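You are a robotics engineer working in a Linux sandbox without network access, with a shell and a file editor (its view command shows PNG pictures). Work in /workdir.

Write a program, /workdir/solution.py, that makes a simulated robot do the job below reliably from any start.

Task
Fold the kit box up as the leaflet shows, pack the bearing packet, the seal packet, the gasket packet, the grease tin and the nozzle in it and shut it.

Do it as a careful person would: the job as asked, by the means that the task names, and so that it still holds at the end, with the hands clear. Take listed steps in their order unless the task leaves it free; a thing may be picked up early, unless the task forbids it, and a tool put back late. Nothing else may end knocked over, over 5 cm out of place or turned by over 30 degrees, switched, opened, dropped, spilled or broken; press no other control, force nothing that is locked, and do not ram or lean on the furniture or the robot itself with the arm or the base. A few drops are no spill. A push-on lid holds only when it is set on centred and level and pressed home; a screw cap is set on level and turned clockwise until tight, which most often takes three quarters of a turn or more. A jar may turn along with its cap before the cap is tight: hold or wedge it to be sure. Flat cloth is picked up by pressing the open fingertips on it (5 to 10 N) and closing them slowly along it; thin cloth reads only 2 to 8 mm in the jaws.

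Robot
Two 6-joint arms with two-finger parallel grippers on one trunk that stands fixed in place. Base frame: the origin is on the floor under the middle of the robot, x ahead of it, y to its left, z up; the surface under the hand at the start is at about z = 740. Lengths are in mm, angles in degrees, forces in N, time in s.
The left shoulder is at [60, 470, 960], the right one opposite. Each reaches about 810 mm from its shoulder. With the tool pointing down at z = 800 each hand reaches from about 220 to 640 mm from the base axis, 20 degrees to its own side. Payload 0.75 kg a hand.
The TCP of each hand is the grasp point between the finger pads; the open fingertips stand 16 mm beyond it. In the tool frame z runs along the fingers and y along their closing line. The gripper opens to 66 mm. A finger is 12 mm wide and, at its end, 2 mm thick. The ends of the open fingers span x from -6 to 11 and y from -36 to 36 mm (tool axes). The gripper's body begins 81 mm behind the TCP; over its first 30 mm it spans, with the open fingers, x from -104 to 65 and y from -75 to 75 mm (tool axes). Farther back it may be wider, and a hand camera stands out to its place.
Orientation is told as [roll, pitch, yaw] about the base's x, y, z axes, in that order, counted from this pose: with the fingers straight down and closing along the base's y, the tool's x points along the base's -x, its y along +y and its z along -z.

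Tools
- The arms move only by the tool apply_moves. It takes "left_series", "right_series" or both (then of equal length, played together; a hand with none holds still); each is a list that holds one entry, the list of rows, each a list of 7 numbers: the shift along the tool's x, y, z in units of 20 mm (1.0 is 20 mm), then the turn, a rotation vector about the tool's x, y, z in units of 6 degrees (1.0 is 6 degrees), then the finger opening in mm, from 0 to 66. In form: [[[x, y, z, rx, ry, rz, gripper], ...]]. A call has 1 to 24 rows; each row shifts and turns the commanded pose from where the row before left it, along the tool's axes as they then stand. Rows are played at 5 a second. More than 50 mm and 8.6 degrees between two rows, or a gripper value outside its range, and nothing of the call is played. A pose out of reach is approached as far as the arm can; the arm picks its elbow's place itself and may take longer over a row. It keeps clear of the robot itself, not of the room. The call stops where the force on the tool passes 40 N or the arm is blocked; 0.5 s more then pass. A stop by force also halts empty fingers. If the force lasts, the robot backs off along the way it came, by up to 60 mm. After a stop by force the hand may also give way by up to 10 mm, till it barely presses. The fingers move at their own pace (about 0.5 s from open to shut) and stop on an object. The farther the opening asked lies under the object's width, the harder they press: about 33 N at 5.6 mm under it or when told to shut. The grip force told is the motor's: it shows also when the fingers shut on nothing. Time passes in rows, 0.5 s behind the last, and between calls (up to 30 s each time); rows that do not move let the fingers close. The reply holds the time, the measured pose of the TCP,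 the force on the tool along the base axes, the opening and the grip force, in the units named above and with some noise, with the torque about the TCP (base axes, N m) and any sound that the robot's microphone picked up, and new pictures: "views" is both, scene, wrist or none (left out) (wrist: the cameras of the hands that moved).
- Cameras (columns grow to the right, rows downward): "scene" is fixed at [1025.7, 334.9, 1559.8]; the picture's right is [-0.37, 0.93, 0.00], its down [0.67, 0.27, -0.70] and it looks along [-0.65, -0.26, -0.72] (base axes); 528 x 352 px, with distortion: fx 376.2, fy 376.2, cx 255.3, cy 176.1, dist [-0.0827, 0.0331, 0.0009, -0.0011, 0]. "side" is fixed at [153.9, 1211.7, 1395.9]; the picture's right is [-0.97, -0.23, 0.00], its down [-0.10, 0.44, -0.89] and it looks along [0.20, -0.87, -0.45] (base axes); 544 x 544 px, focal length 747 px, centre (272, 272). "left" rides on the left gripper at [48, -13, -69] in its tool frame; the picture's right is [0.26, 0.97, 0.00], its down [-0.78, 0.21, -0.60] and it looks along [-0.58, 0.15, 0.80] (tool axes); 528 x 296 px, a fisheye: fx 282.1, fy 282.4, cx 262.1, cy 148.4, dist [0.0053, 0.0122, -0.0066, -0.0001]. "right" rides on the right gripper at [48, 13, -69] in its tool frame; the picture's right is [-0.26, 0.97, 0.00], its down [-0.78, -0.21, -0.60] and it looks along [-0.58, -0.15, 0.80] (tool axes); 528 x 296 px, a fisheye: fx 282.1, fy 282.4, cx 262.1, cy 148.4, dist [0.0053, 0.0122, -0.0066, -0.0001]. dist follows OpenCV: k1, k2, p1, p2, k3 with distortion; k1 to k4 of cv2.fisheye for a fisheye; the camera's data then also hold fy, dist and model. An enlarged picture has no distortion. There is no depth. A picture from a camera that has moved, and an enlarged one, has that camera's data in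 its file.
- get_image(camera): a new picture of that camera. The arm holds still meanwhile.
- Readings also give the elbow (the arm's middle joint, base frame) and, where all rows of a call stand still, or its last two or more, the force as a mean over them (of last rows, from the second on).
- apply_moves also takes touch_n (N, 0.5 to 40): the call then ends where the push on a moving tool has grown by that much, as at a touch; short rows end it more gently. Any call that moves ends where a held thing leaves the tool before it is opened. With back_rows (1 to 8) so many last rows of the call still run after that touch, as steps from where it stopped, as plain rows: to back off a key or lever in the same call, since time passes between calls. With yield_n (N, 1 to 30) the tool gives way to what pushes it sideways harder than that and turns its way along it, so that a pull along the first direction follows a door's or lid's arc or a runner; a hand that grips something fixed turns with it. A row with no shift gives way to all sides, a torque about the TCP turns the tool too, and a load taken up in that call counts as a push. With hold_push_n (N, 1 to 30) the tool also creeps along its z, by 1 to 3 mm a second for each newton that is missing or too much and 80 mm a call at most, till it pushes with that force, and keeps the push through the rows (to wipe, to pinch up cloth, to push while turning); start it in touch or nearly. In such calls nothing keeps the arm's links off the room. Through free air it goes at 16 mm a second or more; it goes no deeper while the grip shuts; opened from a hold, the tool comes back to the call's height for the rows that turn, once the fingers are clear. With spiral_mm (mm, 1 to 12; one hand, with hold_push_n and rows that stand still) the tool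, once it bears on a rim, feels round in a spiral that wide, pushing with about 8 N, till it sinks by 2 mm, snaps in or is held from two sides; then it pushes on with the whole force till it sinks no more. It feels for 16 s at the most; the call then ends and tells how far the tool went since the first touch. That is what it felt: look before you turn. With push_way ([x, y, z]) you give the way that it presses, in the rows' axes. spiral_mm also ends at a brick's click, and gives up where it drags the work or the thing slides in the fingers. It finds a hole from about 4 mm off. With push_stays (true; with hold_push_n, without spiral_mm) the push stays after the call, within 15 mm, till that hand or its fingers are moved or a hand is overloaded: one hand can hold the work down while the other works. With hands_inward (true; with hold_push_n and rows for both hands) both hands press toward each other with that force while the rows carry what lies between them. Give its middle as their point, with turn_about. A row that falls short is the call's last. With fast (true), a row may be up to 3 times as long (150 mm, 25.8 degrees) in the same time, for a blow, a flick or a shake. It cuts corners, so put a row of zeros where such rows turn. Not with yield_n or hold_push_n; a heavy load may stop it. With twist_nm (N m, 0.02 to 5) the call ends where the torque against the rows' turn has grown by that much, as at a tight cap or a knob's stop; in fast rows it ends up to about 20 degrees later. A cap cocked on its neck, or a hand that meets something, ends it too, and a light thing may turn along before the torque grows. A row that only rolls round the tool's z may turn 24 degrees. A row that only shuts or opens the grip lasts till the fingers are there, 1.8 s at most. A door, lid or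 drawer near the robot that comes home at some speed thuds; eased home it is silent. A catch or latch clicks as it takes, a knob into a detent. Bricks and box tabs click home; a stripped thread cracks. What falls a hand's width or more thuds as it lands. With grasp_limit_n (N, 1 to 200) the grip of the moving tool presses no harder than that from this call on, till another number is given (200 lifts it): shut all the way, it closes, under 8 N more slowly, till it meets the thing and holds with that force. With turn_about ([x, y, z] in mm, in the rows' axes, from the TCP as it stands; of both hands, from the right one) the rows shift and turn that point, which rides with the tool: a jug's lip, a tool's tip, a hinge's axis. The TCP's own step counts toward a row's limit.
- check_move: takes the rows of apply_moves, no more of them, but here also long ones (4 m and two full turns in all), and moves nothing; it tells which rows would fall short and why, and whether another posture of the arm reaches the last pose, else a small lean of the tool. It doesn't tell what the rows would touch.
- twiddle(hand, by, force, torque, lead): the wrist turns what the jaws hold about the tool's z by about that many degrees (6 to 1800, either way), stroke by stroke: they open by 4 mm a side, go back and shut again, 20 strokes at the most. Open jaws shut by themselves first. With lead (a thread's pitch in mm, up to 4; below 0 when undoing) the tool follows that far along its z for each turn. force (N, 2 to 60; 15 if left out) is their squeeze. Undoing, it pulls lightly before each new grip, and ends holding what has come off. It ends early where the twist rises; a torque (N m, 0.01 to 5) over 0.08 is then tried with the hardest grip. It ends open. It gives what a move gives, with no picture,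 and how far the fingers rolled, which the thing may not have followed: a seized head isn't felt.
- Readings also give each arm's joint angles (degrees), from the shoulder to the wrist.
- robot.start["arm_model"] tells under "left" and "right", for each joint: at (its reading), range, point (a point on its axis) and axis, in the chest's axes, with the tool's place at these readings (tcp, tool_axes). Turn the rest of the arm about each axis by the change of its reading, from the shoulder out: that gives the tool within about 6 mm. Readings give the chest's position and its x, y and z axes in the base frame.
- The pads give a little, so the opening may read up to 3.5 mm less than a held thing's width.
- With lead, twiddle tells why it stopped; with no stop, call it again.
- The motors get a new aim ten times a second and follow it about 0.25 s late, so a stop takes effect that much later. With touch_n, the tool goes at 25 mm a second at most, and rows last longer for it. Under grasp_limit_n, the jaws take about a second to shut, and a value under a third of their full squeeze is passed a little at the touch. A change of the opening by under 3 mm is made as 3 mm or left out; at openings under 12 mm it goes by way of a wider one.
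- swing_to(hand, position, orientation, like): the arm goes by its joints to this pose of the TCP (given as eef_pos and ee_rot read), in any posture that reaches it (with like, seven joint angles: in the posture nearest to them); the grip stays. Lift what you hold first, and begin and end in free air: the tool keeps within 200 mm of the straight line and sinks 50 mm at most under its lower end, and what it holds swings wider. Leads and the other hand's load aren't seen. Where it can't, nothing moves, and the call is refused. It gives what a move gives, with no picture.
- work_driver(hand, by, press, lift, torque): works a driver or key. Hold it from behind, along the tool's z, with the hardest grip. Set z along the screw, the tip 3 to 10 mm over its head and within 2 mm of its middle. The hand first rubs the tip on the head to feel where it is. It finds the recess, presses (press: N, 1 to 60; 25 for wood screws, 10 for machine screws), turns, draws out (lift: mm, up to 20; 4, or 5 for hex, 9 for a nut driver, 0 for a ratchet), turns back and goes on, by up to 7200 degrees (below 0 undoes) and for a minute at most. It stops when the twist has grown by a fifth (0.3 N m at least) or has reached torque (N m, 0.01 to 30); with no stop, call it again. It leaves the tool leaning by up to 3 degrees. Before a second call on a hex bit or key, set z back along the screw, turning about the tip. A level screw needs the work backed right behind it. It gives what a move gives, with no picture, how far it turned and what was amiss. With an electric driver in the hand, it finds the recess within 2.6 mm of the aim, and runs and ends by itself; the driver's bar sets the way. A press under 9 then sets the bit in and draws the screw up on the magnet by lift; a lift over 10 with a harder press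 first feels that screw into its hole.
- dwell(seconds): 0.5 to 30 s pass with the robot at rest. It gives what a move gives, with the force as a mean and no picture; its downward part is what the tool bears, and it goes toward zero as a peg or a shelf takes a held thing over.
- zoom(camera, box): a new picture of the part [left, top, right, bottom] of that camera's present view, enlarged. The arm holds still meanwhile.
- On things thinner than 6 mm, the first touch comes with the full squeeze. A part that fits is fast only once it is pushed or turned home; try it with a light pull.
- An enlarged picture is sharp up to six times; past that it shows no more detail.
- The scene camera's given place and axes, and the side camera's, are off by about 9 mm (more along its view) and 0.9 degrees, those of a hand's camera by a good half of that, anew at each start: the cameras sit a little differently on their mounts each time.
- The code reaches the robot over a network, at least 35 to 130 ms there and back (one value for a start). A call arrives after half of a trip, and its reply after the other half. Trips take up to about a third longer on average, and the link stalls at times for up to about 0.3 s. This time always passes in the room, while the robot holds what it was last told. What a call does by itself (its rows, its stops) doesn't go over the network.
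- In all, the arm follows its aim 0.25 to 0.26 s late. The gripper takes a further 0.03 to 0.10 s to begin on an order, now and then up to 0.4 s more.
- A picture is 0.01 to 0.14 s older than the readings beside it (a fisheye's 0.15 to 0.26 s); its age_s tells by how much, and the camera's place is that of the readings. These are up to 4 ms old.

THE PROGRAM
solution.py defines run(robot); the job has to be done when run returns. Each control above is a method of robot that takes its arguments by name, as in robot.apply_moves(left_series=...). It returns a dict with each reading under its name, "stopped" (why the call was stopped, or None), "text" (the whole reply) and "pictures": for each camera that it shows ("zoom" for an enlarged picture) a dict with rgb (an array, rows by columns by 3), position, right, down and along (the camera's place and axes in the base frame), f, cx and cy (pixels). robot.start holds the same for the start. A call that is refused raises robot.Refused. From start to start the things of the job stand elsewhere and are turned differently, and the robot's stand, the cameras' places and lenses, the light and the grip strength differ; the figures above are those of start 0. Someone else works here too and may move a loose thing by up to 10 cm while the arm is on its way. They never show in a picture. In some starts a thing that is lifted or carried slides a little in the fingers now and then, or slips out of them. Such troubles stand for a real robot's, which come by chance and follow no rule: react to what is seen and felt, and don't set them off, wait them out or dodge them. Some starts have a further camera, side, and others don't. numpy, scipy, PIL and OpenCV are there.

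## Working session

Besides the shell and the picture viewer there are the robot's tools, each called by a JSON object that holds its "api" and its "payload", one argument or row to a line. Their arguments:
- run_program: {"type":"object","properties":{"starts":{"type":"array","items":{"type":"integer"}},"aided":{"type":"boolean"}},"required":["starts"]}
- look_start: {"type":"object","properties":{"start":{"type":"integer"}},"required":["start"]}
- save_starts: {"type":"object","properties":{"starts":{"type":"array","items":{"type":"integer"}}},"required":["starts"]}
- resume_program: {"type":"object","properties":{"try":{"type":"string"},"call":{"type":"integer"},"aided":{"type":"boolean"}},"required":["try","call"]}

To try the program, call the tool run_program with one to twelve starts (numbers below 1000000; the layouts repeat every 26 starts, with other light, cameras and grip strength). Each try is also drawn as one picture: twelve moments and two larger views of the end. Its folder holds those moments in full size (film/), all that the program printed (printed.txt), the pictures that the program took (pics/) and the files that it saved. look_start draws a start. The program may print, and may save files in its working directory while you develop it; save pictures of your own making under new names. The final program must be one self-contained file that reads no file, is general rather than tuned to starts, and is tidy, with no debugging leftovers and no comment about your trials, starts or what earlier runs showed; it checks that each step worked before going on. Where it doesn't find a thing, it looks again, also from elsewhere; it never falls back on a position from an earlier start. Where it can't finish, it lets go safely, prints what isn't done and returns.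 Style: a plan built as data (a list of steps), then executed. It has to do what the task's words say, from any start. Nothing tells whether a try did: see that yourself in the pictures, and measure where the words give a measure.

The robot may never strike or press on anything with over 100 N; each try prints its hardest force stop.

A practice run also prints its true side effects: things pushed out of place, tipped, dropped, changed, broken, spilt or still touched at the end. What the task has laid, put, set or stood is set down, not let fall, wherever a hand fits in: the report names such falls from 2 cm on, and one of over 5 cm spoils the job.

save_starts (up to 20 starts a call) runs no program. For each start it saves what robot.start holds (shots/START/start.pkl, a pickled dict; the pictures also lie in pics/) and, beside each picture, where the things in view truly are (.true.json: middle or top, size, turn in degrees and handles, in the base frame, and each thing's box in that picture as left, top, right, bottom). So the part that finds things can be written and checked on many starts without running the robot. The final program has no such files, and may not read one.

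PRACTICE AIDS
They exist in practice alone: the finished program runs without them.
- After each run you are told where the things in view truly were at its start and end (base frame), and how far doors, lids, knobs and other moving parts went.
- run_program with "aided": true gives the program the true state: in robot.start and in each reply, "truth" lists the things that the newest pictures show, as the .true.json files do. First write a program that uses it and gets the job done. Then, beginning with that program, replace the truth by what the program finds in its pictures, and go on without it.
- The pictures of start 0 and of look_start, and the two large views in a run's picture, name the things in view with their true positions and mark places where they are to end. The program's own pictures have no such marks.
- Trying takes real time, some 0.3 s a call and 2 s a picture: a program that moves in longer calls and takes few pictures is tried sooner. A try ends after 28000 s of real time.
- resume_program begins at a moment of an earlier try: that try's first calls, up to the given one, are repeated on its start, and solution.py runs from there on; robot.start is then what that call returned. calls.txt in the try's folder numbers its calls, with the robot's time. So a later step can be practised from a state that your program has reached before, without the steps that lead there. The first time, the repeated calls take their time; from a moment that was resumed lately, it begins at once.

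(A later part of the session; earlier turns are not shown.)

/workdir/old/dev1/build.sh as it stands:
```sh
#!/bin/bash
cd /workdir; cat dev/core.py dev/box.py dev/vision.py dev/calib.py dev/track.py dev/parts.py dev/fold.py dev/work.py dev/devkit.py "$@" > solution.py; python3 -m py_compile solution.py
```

```bash
cd /workdir; ls; wc -l dev/*.py; cat dev/build.sh
```

```text
__pycache__
dev
old
pics
runs
shots
solution.py
start0
tmp
    68 dev/box.py
    67 dev/calib.py
   387 dev/core.py
    84 dev/devkit.py
   612 dev/fold.py
    84 dev/job.py
   252 dev/pack.py
   114 dev/parts.py
    66 dev/plan.py
   203 dev/track.py
   204 dev/vision.py
  2141 total
#!/bin/bash
# usage: build.sh ["python lines appended"]
cd /workdir; cat dev/core.py dev/box.py dev/vision.py dev/track.py dev/parts.py dev/job.py dev/calib.py dev/fold.py dev/pack.py dev/plan.py dev/devkit.py > solution.py; echo "$1" >> solution.py; python3 -m py_compile solution.py
```

```bash
cd /workdir; cat dev/pack.py
```

```text
# ---------------------------------------------------------------- handling the parts

SURVEY = [(400, 330, 0), (620, 330, -10), (420, 480, 20), (400, 170, -20), (420, 480, -60)]
CARRY = 38.0
GENTLE = 8.0


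def arm_for(job, part):
    return job.rig.left if part.place[1] > 0 else job.rig.right


def survey(job, arm):
    """Pictures of the bench on this arm's side, one after the other."""
    job.make_way(arm)
    for x, y, heading in SURVEY:
        job.rig.travel(arm, look_pose(arm, vec(x, y * arm.sign, BENCH_Z), 400, heading, -8), 66, rest=1)
        job.surveys.append(Survey(*job.rig.picture(arm), arm.fingers))
        yield job.surveys[-1]


def find_parts(job, *names):
    """Look over the bench for these parts, or for all, first with the arm on whose side they were."""
    parts = [job.parts[name] for name in names or job.parts]
    scores = dict.fromkeys(parts, 0.6)
    for arm in sorted(job.rig.arms, key=lambda arm: bool(names) and arm is not arm_for(job, parts[0])):
        for view in survey(job, arm):
            for part in parts:
                score, place = view.find_part(part, vec(480, 320 * arm.sign), 280) if scores[part] < 0.88 else (0, None)
                if score > scores[part]:
                    scores[part], part.place = score, place
            if names and min(scores.values()) > 0.75:
                return
    log_parts(job, scores)  # dev
    if min(scores.values()) <= 0.6:
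        raise Failed(f"the {min(scores, key=scores.get).name} isn't to be seen")


def hover_pose(grasp, back=75):
    return grasp.shifted(grasp.R @ vec(20, 0, -back))


def grasps(job, arm, part):
    """The ways to take a part, the most upright and easy first: the tool's pose and the part's width between the fingers."""
    found, others = [], job.obstacles(part)
    for heading, skew in ([(heading, 0) for heading in range(0, 360, 15)] if part.round else
                          [(heading, skew) for heading in range(0, 360, 90) for skew in (0, -12, 12, -24, 24)]):
        eye, width = turn(EZ, part.place[2] + heading + skew) @ EX, part.size[int(heading % 180 == 0)] + abs(skew) / 6
        for tilt in range(0, 55, 6):
            point = vec(*part.place[:2], BENCH_Z + part.tips + tilt / 12) - eye * tilt / 12
            grasp = placed(point, tool_axes(leaning(-eye, tilt), eye), TIP)
            strain = arm.strain([grasp, hover_pose(grasp), grasp.shifted(CARRY * EZ)])
            if strain < 1.02:
                cramped = max(8 - clearance(grasp, 66, others), 0)
                found.append((tilt + 3 * abs(skew) * width / 40 + 8 * max(strain, 0.5) + 8 * cramped + 5 * (eye @ arm.away(point) + 1),
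                              grasp, width))
                break
    if not found:
        raise Failed(f"the {part.name} is out of reach")
    return [entry[1:] for entry in sorted(found, key=lambda entry: entry[0])]


def tilt_of(pose):
    return np.degrees(np.arccos(np.clip(-pose.R[2, 2], -1, 1)))


def holds(arm, width):
    return width - 9 < arm.width < width + 5 and arm.squeeze > 1.5


def come_to(job, arm, part, fits):
    """Bring the open hand over a part, looking at it on the way till it stays where it was seen. Gives the grasp and the width."""
    rig, looks = job.rig, 0
    for _ in range(8):
        choices = grasps(job, arm, part)
        grasp, width = next((choice for choice in choices if fits(*choice)), choices[0])
        if looks == 2:
            return grasp, width
        if looks:
            rig.travel(arm, hover_pose(grasp, part.size[2] + 18), 66, rest=1)
        else:
            rig.travel(arm, hover_pose(grasp), 66, rest=1)
        score, place = Survey(*rig.picture(arm), arm.fingers).find_part(part, part.place, 24 if looks else 120)
        log_close(job, part, score, place)  # dev
        if score > 0.72:
            looks, part.place = (looks + 1) * (np.linalg.norm(place[:2] - part.place[:2]) < 20), place
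        elif looks:
            looks = 0
        else:
            find_parts(job, part.name)
            if arm_for(job, part) is not arm:
                break
    raise Failed(f"the {part.name} isn't where it was")


def take(job, arm, part, fits=lambda grasp, width: True):
    """Take a part by its sides; a grasp that 'fits' is preferred. Gives the tool's pose on it and the width held."""
    rig = job.rig
    job.make_way(arm)
    grasp, width = come_to(job, arm, part, fits)
    along, depth = grasp.R[:, 2], (part.size[2] - part.tips) / -grasp.R[2, 2]
    rig.move(arm, grasp.shifted(-(depth + 10) * along), 66, pace=12)
    rig.settle(arm)
    for stage in (grasp.shifted(-max(depth - 8, 0) * along), grasp):
        rig.move(arm, stage, pace=6, rest=1)
        if arm.pose().p[2] > stage.p[2] + 4.5:
            raise Failed(f"a finger has come down on the {part.name}")
    rig.settle(arm, 1.2)
    grasp = arm.pose()
    rig.move(arm, arm.target(), 0, rest=3, grasp_limit_n=GENTLE)
    log("   took", part.name, width, arm.width, arm.squeeze, "tilt", round(tilt_of(grasp)))  # dev
    if not holds(arm, width):
        raise Failed(f"the {part.name} isn't between the fingers")
    return grasp, width


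def carrying_way(job, arm, part, grasp, goal, vias):
    """Poses that take a held part to over 'goal' by way of level points, no higher than what it passes asks."""
    corners = np.array([grasp.p[:2], *vias, goal.p[:2]])
    lengths = np.r_[0, np.cumsum(np.linalg.norm(np.diff(corners, axis=0), axis=1))] + 1e-6 * np.arange(len(corners))
    spin = (turn_of(goal.R @ grasp.R.T), turn_of(goal.R @ grasp.R.T) * (1 - 360 / (np.linalg.norm(turn_of(goal.R @ grasp.R.T)) + 1e-6)))
    others, radius, ways = job.obstacles(part), np.linalg.norm(part.shape[:, :2], axis=1).max(), []
    for rotation in spin:
        way, heights = [], []
        for share in np.linspace(0, 1, int(max(lengths[-1] / 15, np.linalg.norm(rotation) / 6)) + 2):
            spot = [np.interp(share * lengths[-1], lengths, corners[:, k]) for k in (0, 1)]
            pose = Pose(np.r_[spot, grasp.p[2]], turn_by(rotation * share) @ grasp.R)
            under = others[np.linalg.norm(others[:, :2] - spot, axis=1) < radius + 12, 2] - BENCH_Z + 10
            height = max([CARRY, *under])
            while clearance(pose.shifted(height * EZ), arm.width, others) < 8 and height < 200:
                height += 5
            way.append(pose)
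            heights.append(height)
        heights = ndimage.maximum_filter1d(heights, 3)
        heights = np.minimum(np.maximum.accumulate(heights), np.maximum.accumulate(heights[::-1])[::-1])
        ways.append([within_reach(arm, pose.shifted(height * EZ)) for pose, height in zip(way, heights)])
    return min(ways, key=lambda way: max(arm.strain(way), 1.05) + len(way) / 1000)


def within_reach(arm, pose):
    """The pose, tipped outward about the fingertips as far as the reach asks."""
    poses = [pose.about(pose(TIP), np.cross(arm.away(pose.p), EZ), tilt) for tilt in range(0, 21, 2)]
    return next((each for each in poses if arm.strain([each]) < 0.9), pose)


def carry(job, arm, part, grasp, width, goal, vias=()):
    """Take a held part to where the tool's pose is 'goal', set it down and let go; if the way is blocked, put it back."""
    rig, way, goal = job.rig, [grasp] + carrying_way(job, arm, part, grasp, goal, vias), within_reach(arm, goal)
    log("   carry", len(way), "top", round(max(pose.p[2] for pose in way) - grasp.p[2]), "tilt", round(tilt_of(goal)))  # dev
    trouble = None
    try:
        rig.move(arm, way[1:], pace=16)
        rig.settle(arm, 1.2)
    except Failed as stop:
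        trouble, goal = stop, grasp
    if not holds(arm, width):
        part.place[:2] = arm.pose().p[:2]
        raise Failed(f"the {part.name} has slipped from the fingers")
    if trouble:
        passed = int(np.argmin([np.linalg.norm(pose.p - arm.pose().p) for pose in way]))
        rig.move(arm, way[max(passed, 1):0:-1], pace=16)
    part.place = np.r_[(goal * grasp.inverse())(vec(*part.place[:2], BENCH_Z))[:2], part.place[2] + turn_of(goal.R @ grasp.R.T)[2]]
    rig.move(arm, goal.shifted(10 * EZ), pace=10)
    rig.settle(arm, 1.5)
    rig.move(arm, goal, pace=4, rest=1)
    log("   set", part.name, (arm.pose().p - goal.p).round(1), arm.width, arm.squeeze)  # dev
    rig.move(arm, arm.target(), min(width + 9, 66), rest=3)
    rig.move(arm, arm.target().shifted(-(part.size[2] + 40) * arm.target().R[:, 2]), pace=10)
    if trouble:
        raise trouble


def in_the_way(job, spot, margin=0.0):
    """Whether a part that stands here would be in the way of the box or of the hands that fold it."""
    point = vec(*spot[:2], BENCH_Z)
    x, y, _ = np.abs(Box(job.home).base().inverse()(point) + (0, 30, 0)) - margin
    if (x < 215 and y < 318) or (x < 130 and y < 375 and Box(job.home).base().inverse()(point)[1] < 0):
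        return True
    outline = np.array(both_halves(sum(OUTLINE, [])), "f4")
    return any(cv2.pointPolygonTest(outline, tuple(box.base().inverse()(point)[:2]), True) > -55 - margin for box in way_home(job))


def free_spot(job, arm, part):
    """The nearest place for a part that is on bare bench, out of the way, in easy reach and apart from the others."""
    spots = [vec(x, y * arm.sign) for x in range(340, 581, 15) for y in range(300, 541, 15)]
    others = [other.place[:2] for other in job.parts.values() if other is not part]
    for apart in (95, 75):
        for spot in sorted(spots, key=lambda spot: np.linalg.norm(spot - part.place[:2])):
            if (np.linalg.norm(spot - arm.shoulder[:2]) < 530 and min(np.linalg.norm(spot - other) for other in others) > apart
                    and not in_the_way(job, spot, 12)
                    and max(view.from_above(spot, 44, 4.0, 0, "bench")[0].mean() for view in job.surveys) > 0.93):
                return spot
    raise Failed(f"there is no free place for the {part.name}")


def set_aside(job, part):
    """Move a part to a free place."""
    arm = arm_for(job, part)
    free_spot(job, arm, part)
    grasp, width = take(job, arm, part)
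    point, spot = vec(*part.place[:2], BENCH_Z), vec(*free_spot(job, arm, part), BENCH_Z)
    goals = [grasp.about(point, EZ, degrees).shifted(spot - point) for degrees in range(-90, 91, 10)]
    if tilt_of(grasp) < 4:
        goal = min(goals, key=lambda goal: max(arm.strain([goal]), 0.6) + (goal.R[:, 0] @ arm.away(spot)) / 10)
    else:
        goal = min(goals, key=lambda goal: max(arm.strain([goal]), 0.8) + np.linalg.norm(goal.minus(grasp)[3:]) / 200)
    carry(job, arm, part, grasp, width, goal)


def clear_bench(job):
    """Move the parts that are in the way of the folding."""
    for _ in range(3):
        moving = [part for part in job.parts.values() if in_the_way(job, part.place)]
        if not moving:
            return
        for part in sorted(moving, key=lambda part: -abs(part.place[1])):
            set_aside(job, part)
        find_parts(job)
    raise Failed("the parts stay in the way")


def slot_of(job, part):
    return job.box.at(part.slot[0], part.slot[1] * job.box.flip, CARD)


def seen_in_box(job, part, shots):
    """Whether these pictures show the part standing inside the box; notes its place."""
    score, place = max((Survey(*shot).find_part(part, job.box.at(0, 0), 80, CARD) for shot in shots), key=lambda entry: entry[0])
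    log_close(job, part, score, place)  # dev
    if score > 0.45 and np.all(np.abs(job.box.base().inverse()(vec(*place[:2], BENCH_Z))[:2]) < (64, 56)):
        part.place, part.packed = place, True
    return part.packed


def pack(job, name):
    """Set a part down in its place in the box, and see that it stands there."""
    part, box = job.parts[name], job.box
    if job.retrying and seen_in_box(job, part, job.look(job.fore, 0)):
        return
    arm = arm_for(job, part)
    if tilt_of(grasps(job, arm, part)[0][0]) > 7:
        set_aside(job, part)
    grasp, width = take(job, arm, part, lambda grasp, width: tilt_of(grasp) < 7 and width == part.size[1])
    point, slot = vec(*part.place[:2], BENCH_Z), slot_of(job, part)
    eye = box.way(0, arm.sign * box.flip) if part.round else box.way(-1, 0)
    spin = np.degrees(np.arctan2(eye[1], eye[0]) - np.arctan2(grasp.R[1, 0], grasp.R[0, 0]))
    x, y, _ = box.base().inverse()(point)
    vias = [box.at(150, via)[:2] for via, needed in ((-360, y < -200 and x < 145), (-110, y < -130)) if needed]
    carry(job, arm, part, grasp, width, grasp.about(point, EZ, spin).shifted(slot - point), vias)
    if not seen_in_box(job, part, job.look(arm, 0)):
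        raise Failed(f"the {name} isn't in the box")
```

```bash
cd /workdir; cat dev/core.py dev/box.py
```

```text
import re

import cv2
import numpy as np
from scipy import ndimage
from scipy.optimize import least_squares
from scipy.spatial.transform import Rotation

# ---------------------------------------------------------------- geometry

EX, EY, EZ = np.eye(3)
DOWN = np.diag([-1.0, 1.0, -1.0])
MIRROR = np.diag([1.0, -1.0, 1.0])
BENCH_Z = 740.0


class Failed(Exception):
    """A step that could not be done."""


class Stopped(Failed):
    """A move that the robot broke off."""


def vec(*values):
    return np.array(values, float)


def unit(v):
    v = np.asarray(v, float)
    return v / np.linalg.norm(v)


def turn_by(rotvec):
    """Rotation matrix of a rotation vector in degrees."""
    return cv2.Rodrigues(np.radians(np.asarray(rotvec, float)))[0]


def turn(axis, degrees):
    return turn_by(np.asarray(axis, float) * degrees)


def turn_of(matrix):
    """Rotation vector in degrees of a rotation matrix."""
    return np.degrees(Rotation.from_matrix(matrix).as_rotvec())


def wrap(degrees):
    return (degrees + 180.0) % 360.0 - 180.0


def cos_sin(degrees):
    return np.cos(np.radians(degrees)), np.sin(np.radians(degrees))


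def tool_axes(along, eye):
    """Tool orientation with the fingers along one direction and the camera's side toward another."""
    z = unit(along)
    x = unit(eye - z * np.dot(eye, z))
    return np.column_stack([x, np.cross(z, x), z])


def leaning(toward, degrees):
    """The fingers' direction: down, but pointing by some degrees toward a level direction."""
    c, s = cos_sin(degrees)
    return s * unit(toward) - c * EZ


class Pose:
    """A rigid frame: origin p and axes R (columns)."""

    def __init__(self, p, R):
        self.p, self.R = np.asarray(p, float), R

    def __mul__(self, other):
        return Pose(self.p + self.R @ other.p, self.R @ other.R)

    def __call__(self, points):
        return np.asarray(points, float) @ self.R.T + self.p

    def inverse(self):
        return Pose(-self.R.T @ self.p, self.R.T)

    def shifted(self, shift):
        return Pose(self.p + shift, self.R)

    def nudged(self, six):
        """Shifted, and turned about its own origin, along the outer axes."""
        return Pose(self.p + six[:3], turn_by(six[3:]) @ self.R)

    def minus(self, other):
        return np.r_[self.p - other.p, turn_of(self.R @ other.R.T)]

    def about(self, point, axis, degrees):
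        R = turn(axis, degrees)
        return Pose(point + R @ (self.p - point), R @ self.R)


def on_bench(x, y, yaw):
    return Pose([x, y, BENCH_Z], turn(EZ, yaw))


def placed(point, R, spot):
    """The tool pose of orientation R that has the tool's own point 'spot' at 'point'."""
    return Pose(np.asarray(point, float) - R @ spot, R)


# ---------------------------------------------------------------- the arms

SHOULDER = vec(60, -470, 960)
FLANGE = turn(EY, -90) @ DOWN
JOINT_LOW = vec(-170, -95, 22, -170, -100, -170)
JOINT_HIGH = vec(170, 70, 174, 170, 121, 170)
JOINT_FRICTION = vec(0.26, 0.75, 0.54, 0.27, 0.16, 0.42)
JOINT_STIFFNESS = vec(0.75, 4.6, 3.96, 1.36, 0.65, 0.18)
JOINT_PACE = vec(4, 4, 5, 7, 6, 7)
TIP = vec(3.3, 0, 16)
NO_PUSH = np.zeros(3)


def forward(hand, q):
    waist = turn(EZ, q[0])
    forearm = waist @ turn(EY, q[1] + q[2] - 90)
    wrist = SHOULDER + waist @ turn(EY, q[1]) @ vec(60, 0, 300) + 300 * forearm[:, 0]
    R = forearm @ turn(EX, q[3]) @ turn(EY, q[4]) @ turn(EX, q[5]) @ FLANGE
    p = wrist + 200 * R[:, 2]
    return Pose(p, R) if hand == "right" else Pose(MIRROR @ p, MIRROR @ R @ MIRROR)


def inverse(hand, pose, near=None):
    """Joint angles for a tool pose, the wrist as near to 'near' as can be; None out of reach."""
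    p, R = (pose.p, pose.R) if hand == "right" else (MIRROR @ pose.p, MIRROR @ pose.R @ MIRROR)
    wrist = p - 200 * R[:, 2] - SHOULDER
    upper, span = np.hypot(60, 300), np.linalg.norm(wrist)
    if not 60 < span < upper + 299:
        return None
    lift = np.degrees(np.arcsin(wrist[2] / span) + np.arccos((upper**2 + span**2 - 9e4) / (2 * upper * span)))
    bend = np.degrees(np.arccos((upper**2 + 9e4 - span**2) / (600 * upper)))
    q = [np.degrees(np.arctan2(wrist[1], wrist[0])), 78.69 - lift, 191.31 - bend]
    M = (turn(EZ, q[0]) @ turn(EY, q[1] + q[2] - 90)).T @ R @ FLANGE.T
    roll, pitch, spin = np.degrees([np.arctan2(M[1, 0], -M[2, 0]), np.arccos(np.clip(M[0, 0], -1, 1)),
                                    np.arctan2(M[0, 1], M[0, 2])])
    ways = [np.r_[q, roll, pitch, spin], np.r_[q, wrap(roll + 180), -pitch, wrap(spin + 180)]]
    return min(ways, key=lambda way: abs(way[3] - (0 if near is None else near[3])))


def sag(q):
    """How far the joints hang behind their command under the arm's weight."""
    upper = 0.306 * np.sin(np.radians(q[1] + 11.3))
    fore = 0.3 * np.cos(np.radians(q[1] + q[2] - 90))
    hand = 0.2 * forward("right", np.r_[0, q[1:]]).R[0, 2]
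    return vec(0, 0.13 + 3.83 * upper + 0.59 * fore + 0.56 * hand, -0.26 + 2.93 * fore + 1.2 * hand, 0, 0, 0)


def give(hand, q, force):
    """How far the joints give way while the fingertips push with a force."""
    here = forward(hand, q)(TIP)
    levers = np.array([forward(hand, q + 0.01 * e)(TIP) - here for e in np.eye(6)]) / np.radians(0.01) / 1000
    return levers @ force / JOINT_STIFFNESS


def clearance(pose, opening, points):
    """How far the hand stays from some points, and its body from the bench."""
    x, y, z = pose.inverse()(points).T
    up = TIP[2] - z
    fingers = np.max([-up, -1.6 - 0.36 * up - x, x - 8.2 - 0.2 * up, np.abs(y) - opening / 2 - 2 - 0.445 * up, up - 100], 0)
    body = np.max([z + 75, -230 - z, -104 - x, x - 68, np.abs(y) - 75], 0)
    corners = pose([(-104, 75, -81), (-104, -75, -81), (68, 75, -75), (68, -75, -75)])
    return min(fingers.min(), body.min(), corners[:, 2].min() - BENCH_Z)


class Arm:
    """One arm: what it reads, what it has been told, and the errors that calibration has found in it."""

    def __init__(self, name):
        self.name = name
        self.sign = 1 if name == "left" else -1
        self.shoulder = SHOULDER * (1, -self.sign, 1)
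        self.errors = np.zeros(18)
        self.side = np.zeros(6)
        self.trim = np.zeros(6)
        self.grip = self.width = 66.0
        self.push = NO_PUSH
        self.lost = True
        self.reading = self.goal = self.command = self.squeeze = self.fingers = None

    def read(self, reply):
        q = np.delete(np.array(reply[self.name + "_joint angles"], float), 2)
        told = Pose(reply[self.name + "_eef_pos"],
                    Rotation.from_euler("xyz", reply[self.name + "_ee_rot"], degrees=True).as_matrix() @ DOWN)
        here = forward(self.name, q)
        weight = vec(10, 10, 10, 20, 20, 20)
        slopes = np.column_stack([forward(self.name, q + 0.01 * e).minus(here) * 100 * weight for e in np.eye(6)])
        self.reading = q + np.linalg.solve(slopes.T @ slopes + 400 * np.eye(6), slopes.T @ (told.minus(here) * weight))
        self.width = reply[self.name + "_width"]
        self.squeeze = reply[self.name + "_gripper_force"]
        self.force = np.array(reply[self.name + "_wrist_force"], float)  # dev

    def joints(self):
        return self.reading + self.errors[:6] - self.errors[12:] * self.side

    def pose(self):
        """Where the tool truly is."""
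        return forward(self.name, self.joints())

    def target(self):
        """Where the tool was last sent."""
        return forward(self.name, self.goal)

    def eased(self):
        """Where the tool was last sent, but level with that wherever the work has held it."""
        return Pose(np.r_[self.pose().p[:2], self.target().p[2]], self.target().R)

    def away(self, point):
        """The level direction from the shoulder to a point."""
        return unit(np.r_[point[:2] - self.shoulder[:2], 0])

    def mount(self, errors=None):
        """The hand camera in the tool frame."""
        s = self.sign
        along = unit(vec(-0.577, 0.153 * s, 0.802))
        right = unit(np.cross(along, EZ)) * (1 if np.cross(along, EZ)[1] > 0 else -1)
        nominal = Pose([48, -13 * s, -69], np.column_stack([right, np.cross(along, right), along]))
        return nominal.nudged((self.errors if errors is None else errors)[6:12])

    def solve(self, pose, near=None):
        q = inverse(self.name, pose, self.goal if near is None else near)
        if q is None or np.any(q - self.errors[:6] < JOINT_LOW) or np.any(q - self.errors[:6] > JOINT_HIGH):
            return None
        return q

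    def strain(self, poses):
        """How near a way comes to the end of the reach, a straight wrist or a joint's stop: 0 is far, 1 is close."""
        q, worst = np.zeros(6), 0.0
        for pose in poses:
            q = self.solve(pose, q)
            if q is None:
                return 9.0
            reach = np.linalg.norm(pose.p - 200 * pose.R[:, 2] - self.shoulder)
            worst = max(worst, (reach - 565) / 35, (q[1] - 64.5) / 4, (32 - q[4]) / 20, (abs(q[5]) - 130) / 35, (abs(q[3]) - 70) / 50)
        return worst

    def rows_to(self, q, grip, push=NO_PUSH):
        """Rows that bring the joints truly to q: the command leads by the sag, the play, the friction and the push."""
        self.side = np.clip(self.side + (q - self.goal) / 0.06, -1, 1)
        self.goal, self.grip, self.push = q, grip, push
        lead = (JOINT_FRICTION + self.errors[12:]) * self.side - sag(q) + self.trim
        if np.any(push):
            lead = lead + give(self.name, q, push)
        aim = forward(self.name, q - self.errors[:6] + lead)
        shift, spin = aim.p - self.command.p, turn_of(self.command.R.T @ aim.R)
        count = max(1, int(np.ceil(max(np.linalg.norm(shift) / 49, np.linalg.norm(spin) / 8.5))))
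        rows = []
        for i in range(count):
            axes = self.command.R @ turn_by(spin * i / count)
            rows.append([float(v) for v in np.r_[axes.T @ shift / count / 20, spin / count / 6, grip]])
        self.command = aim
        return rows


class Rig:
    """Both arms, moved in true coordinates."""

    def __init__(self, robot, obstacles):
        self.robot, self.obstacles = robot, obstacles
        self.left, self.right = self.arms = Arm("left"), Arm("right")
        self.heard, self.carrying = "", False
        self.take(robot.start)

    def take(self, reply):
        self.reply = reply
        self.heard += reply["text"]
        for arm in self.arms:
            arm.read(reply)

    def swing(self, arm, pose):
        """Go through free air to a pose; this also fixes the command, which rows can only shift."""
        q, before = arm.solve(pose, np.zeros(6)), arm.joints()
        if q is None:
            raise Failed(f"the {arm.name} hand can't reach {pose.p.round()}")
        arm.command = forward(arm.name, q - arm.errors[:6] - sag(q))
        orientation = Rotation.from_matrix(arm.command.R @ DOWN).as_euler("xyz", degrees=True)
        self.take(self.robot.swing_to(hand=arm.name, position=arm.command.p.tolist(), orientation=orientation.tolist(),
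                                      like=np.insert(q, 2, 0).tolist()))
        arm.side, arm.trim, arm.push, arm.lost = np.sign(q - before), np.zeros(6), NO_PUSH, False
        arm.goal = arm.joints()

    def play(self, tracks, rest=0, **options):
        """Play {arm: [(joint angles, opening, push), ...]}, a row each, both arms in step; False if a row fell short.

        Card that springs out of the fingers stops the robot as a lost load would; then the rest is played anew."""
        series, stages = {arm: [] for arm in tracks}, []
        for i in range(max(map(len, tracks.values())) + rest):
            steps = {arm: arm.rows_to(*track[min(i, len(track) - 1)]) for arm, track in tracks.items()}
            stages += [i] * max(map(len, steps.values()))
            for arm, rows in steps.items():
                series[arm] += rows + [[0.0] * 6 + [arm.grip]] * (len(stages) - len(series[arm]) - len(rows))
        for i in range(0, len(stages), 24):
            self.take(self.robot.apply_moves(**{arm.name + "_series": [rows[i:i + 24]] for arm, rows in series.items()},
                                             **options))
            stop = self.reply["stopped"]
            if stop or "out of reach" in self.reply["text"]:
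                pushing = {arm: [(arm.goal, arm.grip, arm.push)] for arm in self.arms if np.any(arm.push)}
                for arm in self.arms if stop else tracks:
                    arm.goal, arm.push, arm.lost = arm.joints(), NO_PUSH, True
                    arm.command = forward(arm.name, arm.reading - sag(arm.goal))
                if not stop:
                    return False
                if self.carrying or "left the tool" not in stop:
                    raise Stopped(stop)
                row = re.search(r"row (\d+)", stop)
                done = stages[min(i + (int(row.group(1)) if row else 24), len(stages)) - 1]
                return self.play({**pushing, **{arm: track[min(done, len(track) - 1):] for arm, track in tracks.items()}},
                                 max(rest, 1), **options)
        return True

    def line(self, arm, poses, grip=None, pace=20.0, spin=6.0, push=NO_PUSH):
        """The track along straight lines through poses, at so many mm and degrees a row."""
        track, here, q, pushed = [], arm.target(), arm.goal, arm.push
        grips = grip if isinstance(grip, list) else [arm.grip if grip is None else grip] * len(poses)
        for pose, opening, force in zip(poses, grips, push if isinstance(push, list) else [push] * len(poses)):
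            step = pose.minus(here)
            count = max(1, int(np.ceil(max(np.linalg.norm(step[:3]) / pace, np.linalg.norm(step[3:]) / spin,
                                           np.linalg.norm(force - pushed) / 3) - 0.01)))
            for i in range(1, count + 1):
                q = arm.solve(here.nudged(step * i / count), q)
                if q is None:
                    raise Failed(f"the {arm.name} hand can't reach {pose.p.round()}")
                track.append((q, float(opening), pushed + (force - pushed) * i / count))
            here, pushed = pose, force
        return track

    @staticmethod
    def arc(arm, start, end):
        """Joint angles from 'start' to 'end', a row each, all joints turning evenly."""
        way = [forward(arm.name, q) for q in np.linspace(start, end, 13)]
        steps = 12 * np.array([b.minus(a) for a, b in zip(way, way[1:])])
        count = np.ceil(max(np.max(np.abs(end - start) / JOINT_PACE), np.linalg.norm(steps[:, :3], axis=1).max() / 38,
                            np.linalg.norm(steps[:, 3:], axis=1).max() / 7.5, 1))
        return list(np.linspace(start, end, int(count) + 1))

    def move(self, arm, poses, grip=None, pace=20.0, spin=6.0, push=NO_PUSH, **options):
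        return self.play({arm: self.line(arm, poses if isinstance(poses, list) else [poses], grip, pace, spin, push)}, **options)

    def travel(self, arm, pose, grip=None, rest=0):
        """Go to a pose through free air, by way of higher places where something is between."""
        if arm.lost:
            try:
                self.swing(arm, arm.pose().shifted(15 * EZ))
            except (Failed, self.robot.Refused):
                pass
        grip, points, start = arm.grip if grip is None else float(grip), self.obstacles(), arm.target()
        end, best = arm.solve(pose, np.zeros(6)), (-np.inf, None)
        if end is None:
            raise Failed(f"the {arm.name} hand can't reach {pose.p.round()}")
        for level in min(start.p[2], pose.p[2]) + vec(0, 30, 60, 95, 130, 170):
            a, b = (arm.solve(each.shifted((level - each.p[2]) * EZ), q) if level > each.p[2] else q
                    for each, q in ((start, arm.goal), (pose, end)))
            if a is not None and b is not None:
                across = self.arc(arm, a, b)
                room = min(min(clearance(each, max(grip, arm.grip), points), each(TIP)[2] - BENCH_Z - 10)
                           for each in (forward(arm.name, q) for q in across))
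                if room > best[0]:
                    best = room, ((self.arc(arm, arm.goal, a)[1:] if a is not arm.goal else []) + across
                                  + (self.arc(arm, b, end) if b is not end else []))
                if room > 15:
                    break
        if best[0] < 8: log("   tight travel", arm.name, round(best[0]), start.p, pose.p)  # dev
        arm.trim = np.zeros(6)
        return self.play({arm: [(q, grip, NO_PUSH) for q in best[1]]}, rest)

    def picture(self, arm):
        """A picture of a hand's camera, and where that camera truly is."""
        picture = self.robot.get_image(camera=arm.name)["pictures"][arm.name]
        keep_shot(self, arm, picture)  # dev
        return picture, arm.pose() * arm.mount()

    def settle(self, arm, within=0.8):
        """In free air, take out what the joints still miss of their goal."""
        for _ in range(3):
            if np.linalg.norm(arm.pose().p - arm.target().p) < within:
                return
            miss = arm.goal - arm.reading - arm.errors[:6] + arm.errors[12:] * arm.side
            goal, arm.goal = arm.goal, arm.goal - miss
            arm.trim += np.where(np.abs(miss) > 0.12, miss, miss * (miss * arm.side > 0))
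            arm.goal = np.where(np.abs(miss) > 0.12, arm.goal, goal)
            self.play({arm: [(goal, arm.grip)]}, rest=1)


# ---------------------------------------------------------------- the box

CARD = 3.0
SIDES = {1: "far", -1: "near"}


def both_halves(half):
    return half + [(-x, y) for x, y in half[::-1]]


def panel_table():
    """For each panel: its parent, a point of its crease, the way to its free edge and its outline, all in the flat blank."""
    table = {
        "base": (None, None, None, both_halves([(86.5, 81.5), (86.5, -81.5)])),
        "front wall": ("base", (0, 81.5), (0, 1), both_halves([(87.7, 81.5), (87.7, 128.5)])),
        "wall top": ("front wall", (0, 128.5), (0, 1), both_halves([(83, 128.5), (83, 135.3)])),
        "inner wall": ("wall top", (0, 135.3), (0, 1),
                       both_halves([(83, 135.3), (80.7, 180), (65, 180), (63, 183), (32, 183), (30, 180)])),
        "back wall": ("base", (0, -81.5), (0, -1), both_halves([(86.5, -81.5), (86.5, -129)])),
        "lid": ("back wall", (0, -129), (0, -1), both_halves([(82.3, -129), (82.3, -282.6)])),
        "lid flap": ("lid", (0, -282.6), (0, -1), both_halves([(77, -282.6), (65.7, -321.5)]))}
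    for s, word in SIDES.items():
        for name, parent, (x, y), (dx, dy), outline in [
                ("side", "base", (86.5, 0), (1, 0), [(86.5, 78.6), (133.2, 78.6), (133.2, -78.6), (86.5, -78.6)]),
                ("front ear", word + " side", (110.5, 78.6), (0, 1),
                 [(89.6, 78.6), (89.6, 137.7), (121.5, 137.7), (131.5, 118), (131.5, 78.6)]),
                ("back ear", word + " side", (110.5, -78.6), (0, -1),
                 [(89.6, -78.6), (89.6, -132.7), (121.5, -132.7), (131.5, -113), (131.5, -78.6)]),
                ("wing", "lid", (82.3, -220), (1, 0), [(82.3, -135.5), (90, -137), (100.5, -146.5), (111, -160),
                                                       (121, -178), (121, -260.6), (82.3, -275.3)])]:
            table[f"{word} {name}"] = (parent, (s * x, y), (s * dx, dy), [(s * x, y) for x, y in outline])
    return table


PANELS = panel_table()
FLAPS = list(PANELS)[1:]
FLAP_WIDTH = {"side": 46.7, "wing": 38.7, "flap": 38.9, "wall": 44.7, "top": 51.5}


class Box:
    """The box as last seen: its place on the bench and the angle of each crease.

    In its own frame x points away from the robot and y to the front wall, whichever way round it lies."""

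    def __init__(self, place, angles=None):
        self.place = np.array(place, float)
        self.angles = dict(angles or dict.fromkeys(FLAPS, 0.0))
        self.flip = 1 if abs(wrap(place[2])) < 90 else -1

    def base(self):
        return on_bench(*self.place) * Pose(np.zeros(3), np.diag([self.flip, 1.0, 1.0]))

    def frames(self, changes=None):
        """For each panel the pose that takes it from the flat blank to where it is, or would be with other angles."""
        frames, angles = {"base": self.base()}, {**self.angles, **(changes or {})}
        for name in FLAPS:
            parent, point, out, _ = PANELS[name]
            fold = Pose(np.zeros(3), np.eye(3)).about(vec(*point, CARD / 2), vec(out[1], -out[0], 0), angles[name])
            frames[name] = frames[parent] * fold
        return frames

    def at(self, x, y, z=0.0):
        return self.base()(vec(x, y, z))

    def way(self, x, y, z=0.0):
        return self.base().R @ vec(x, y, z)
```

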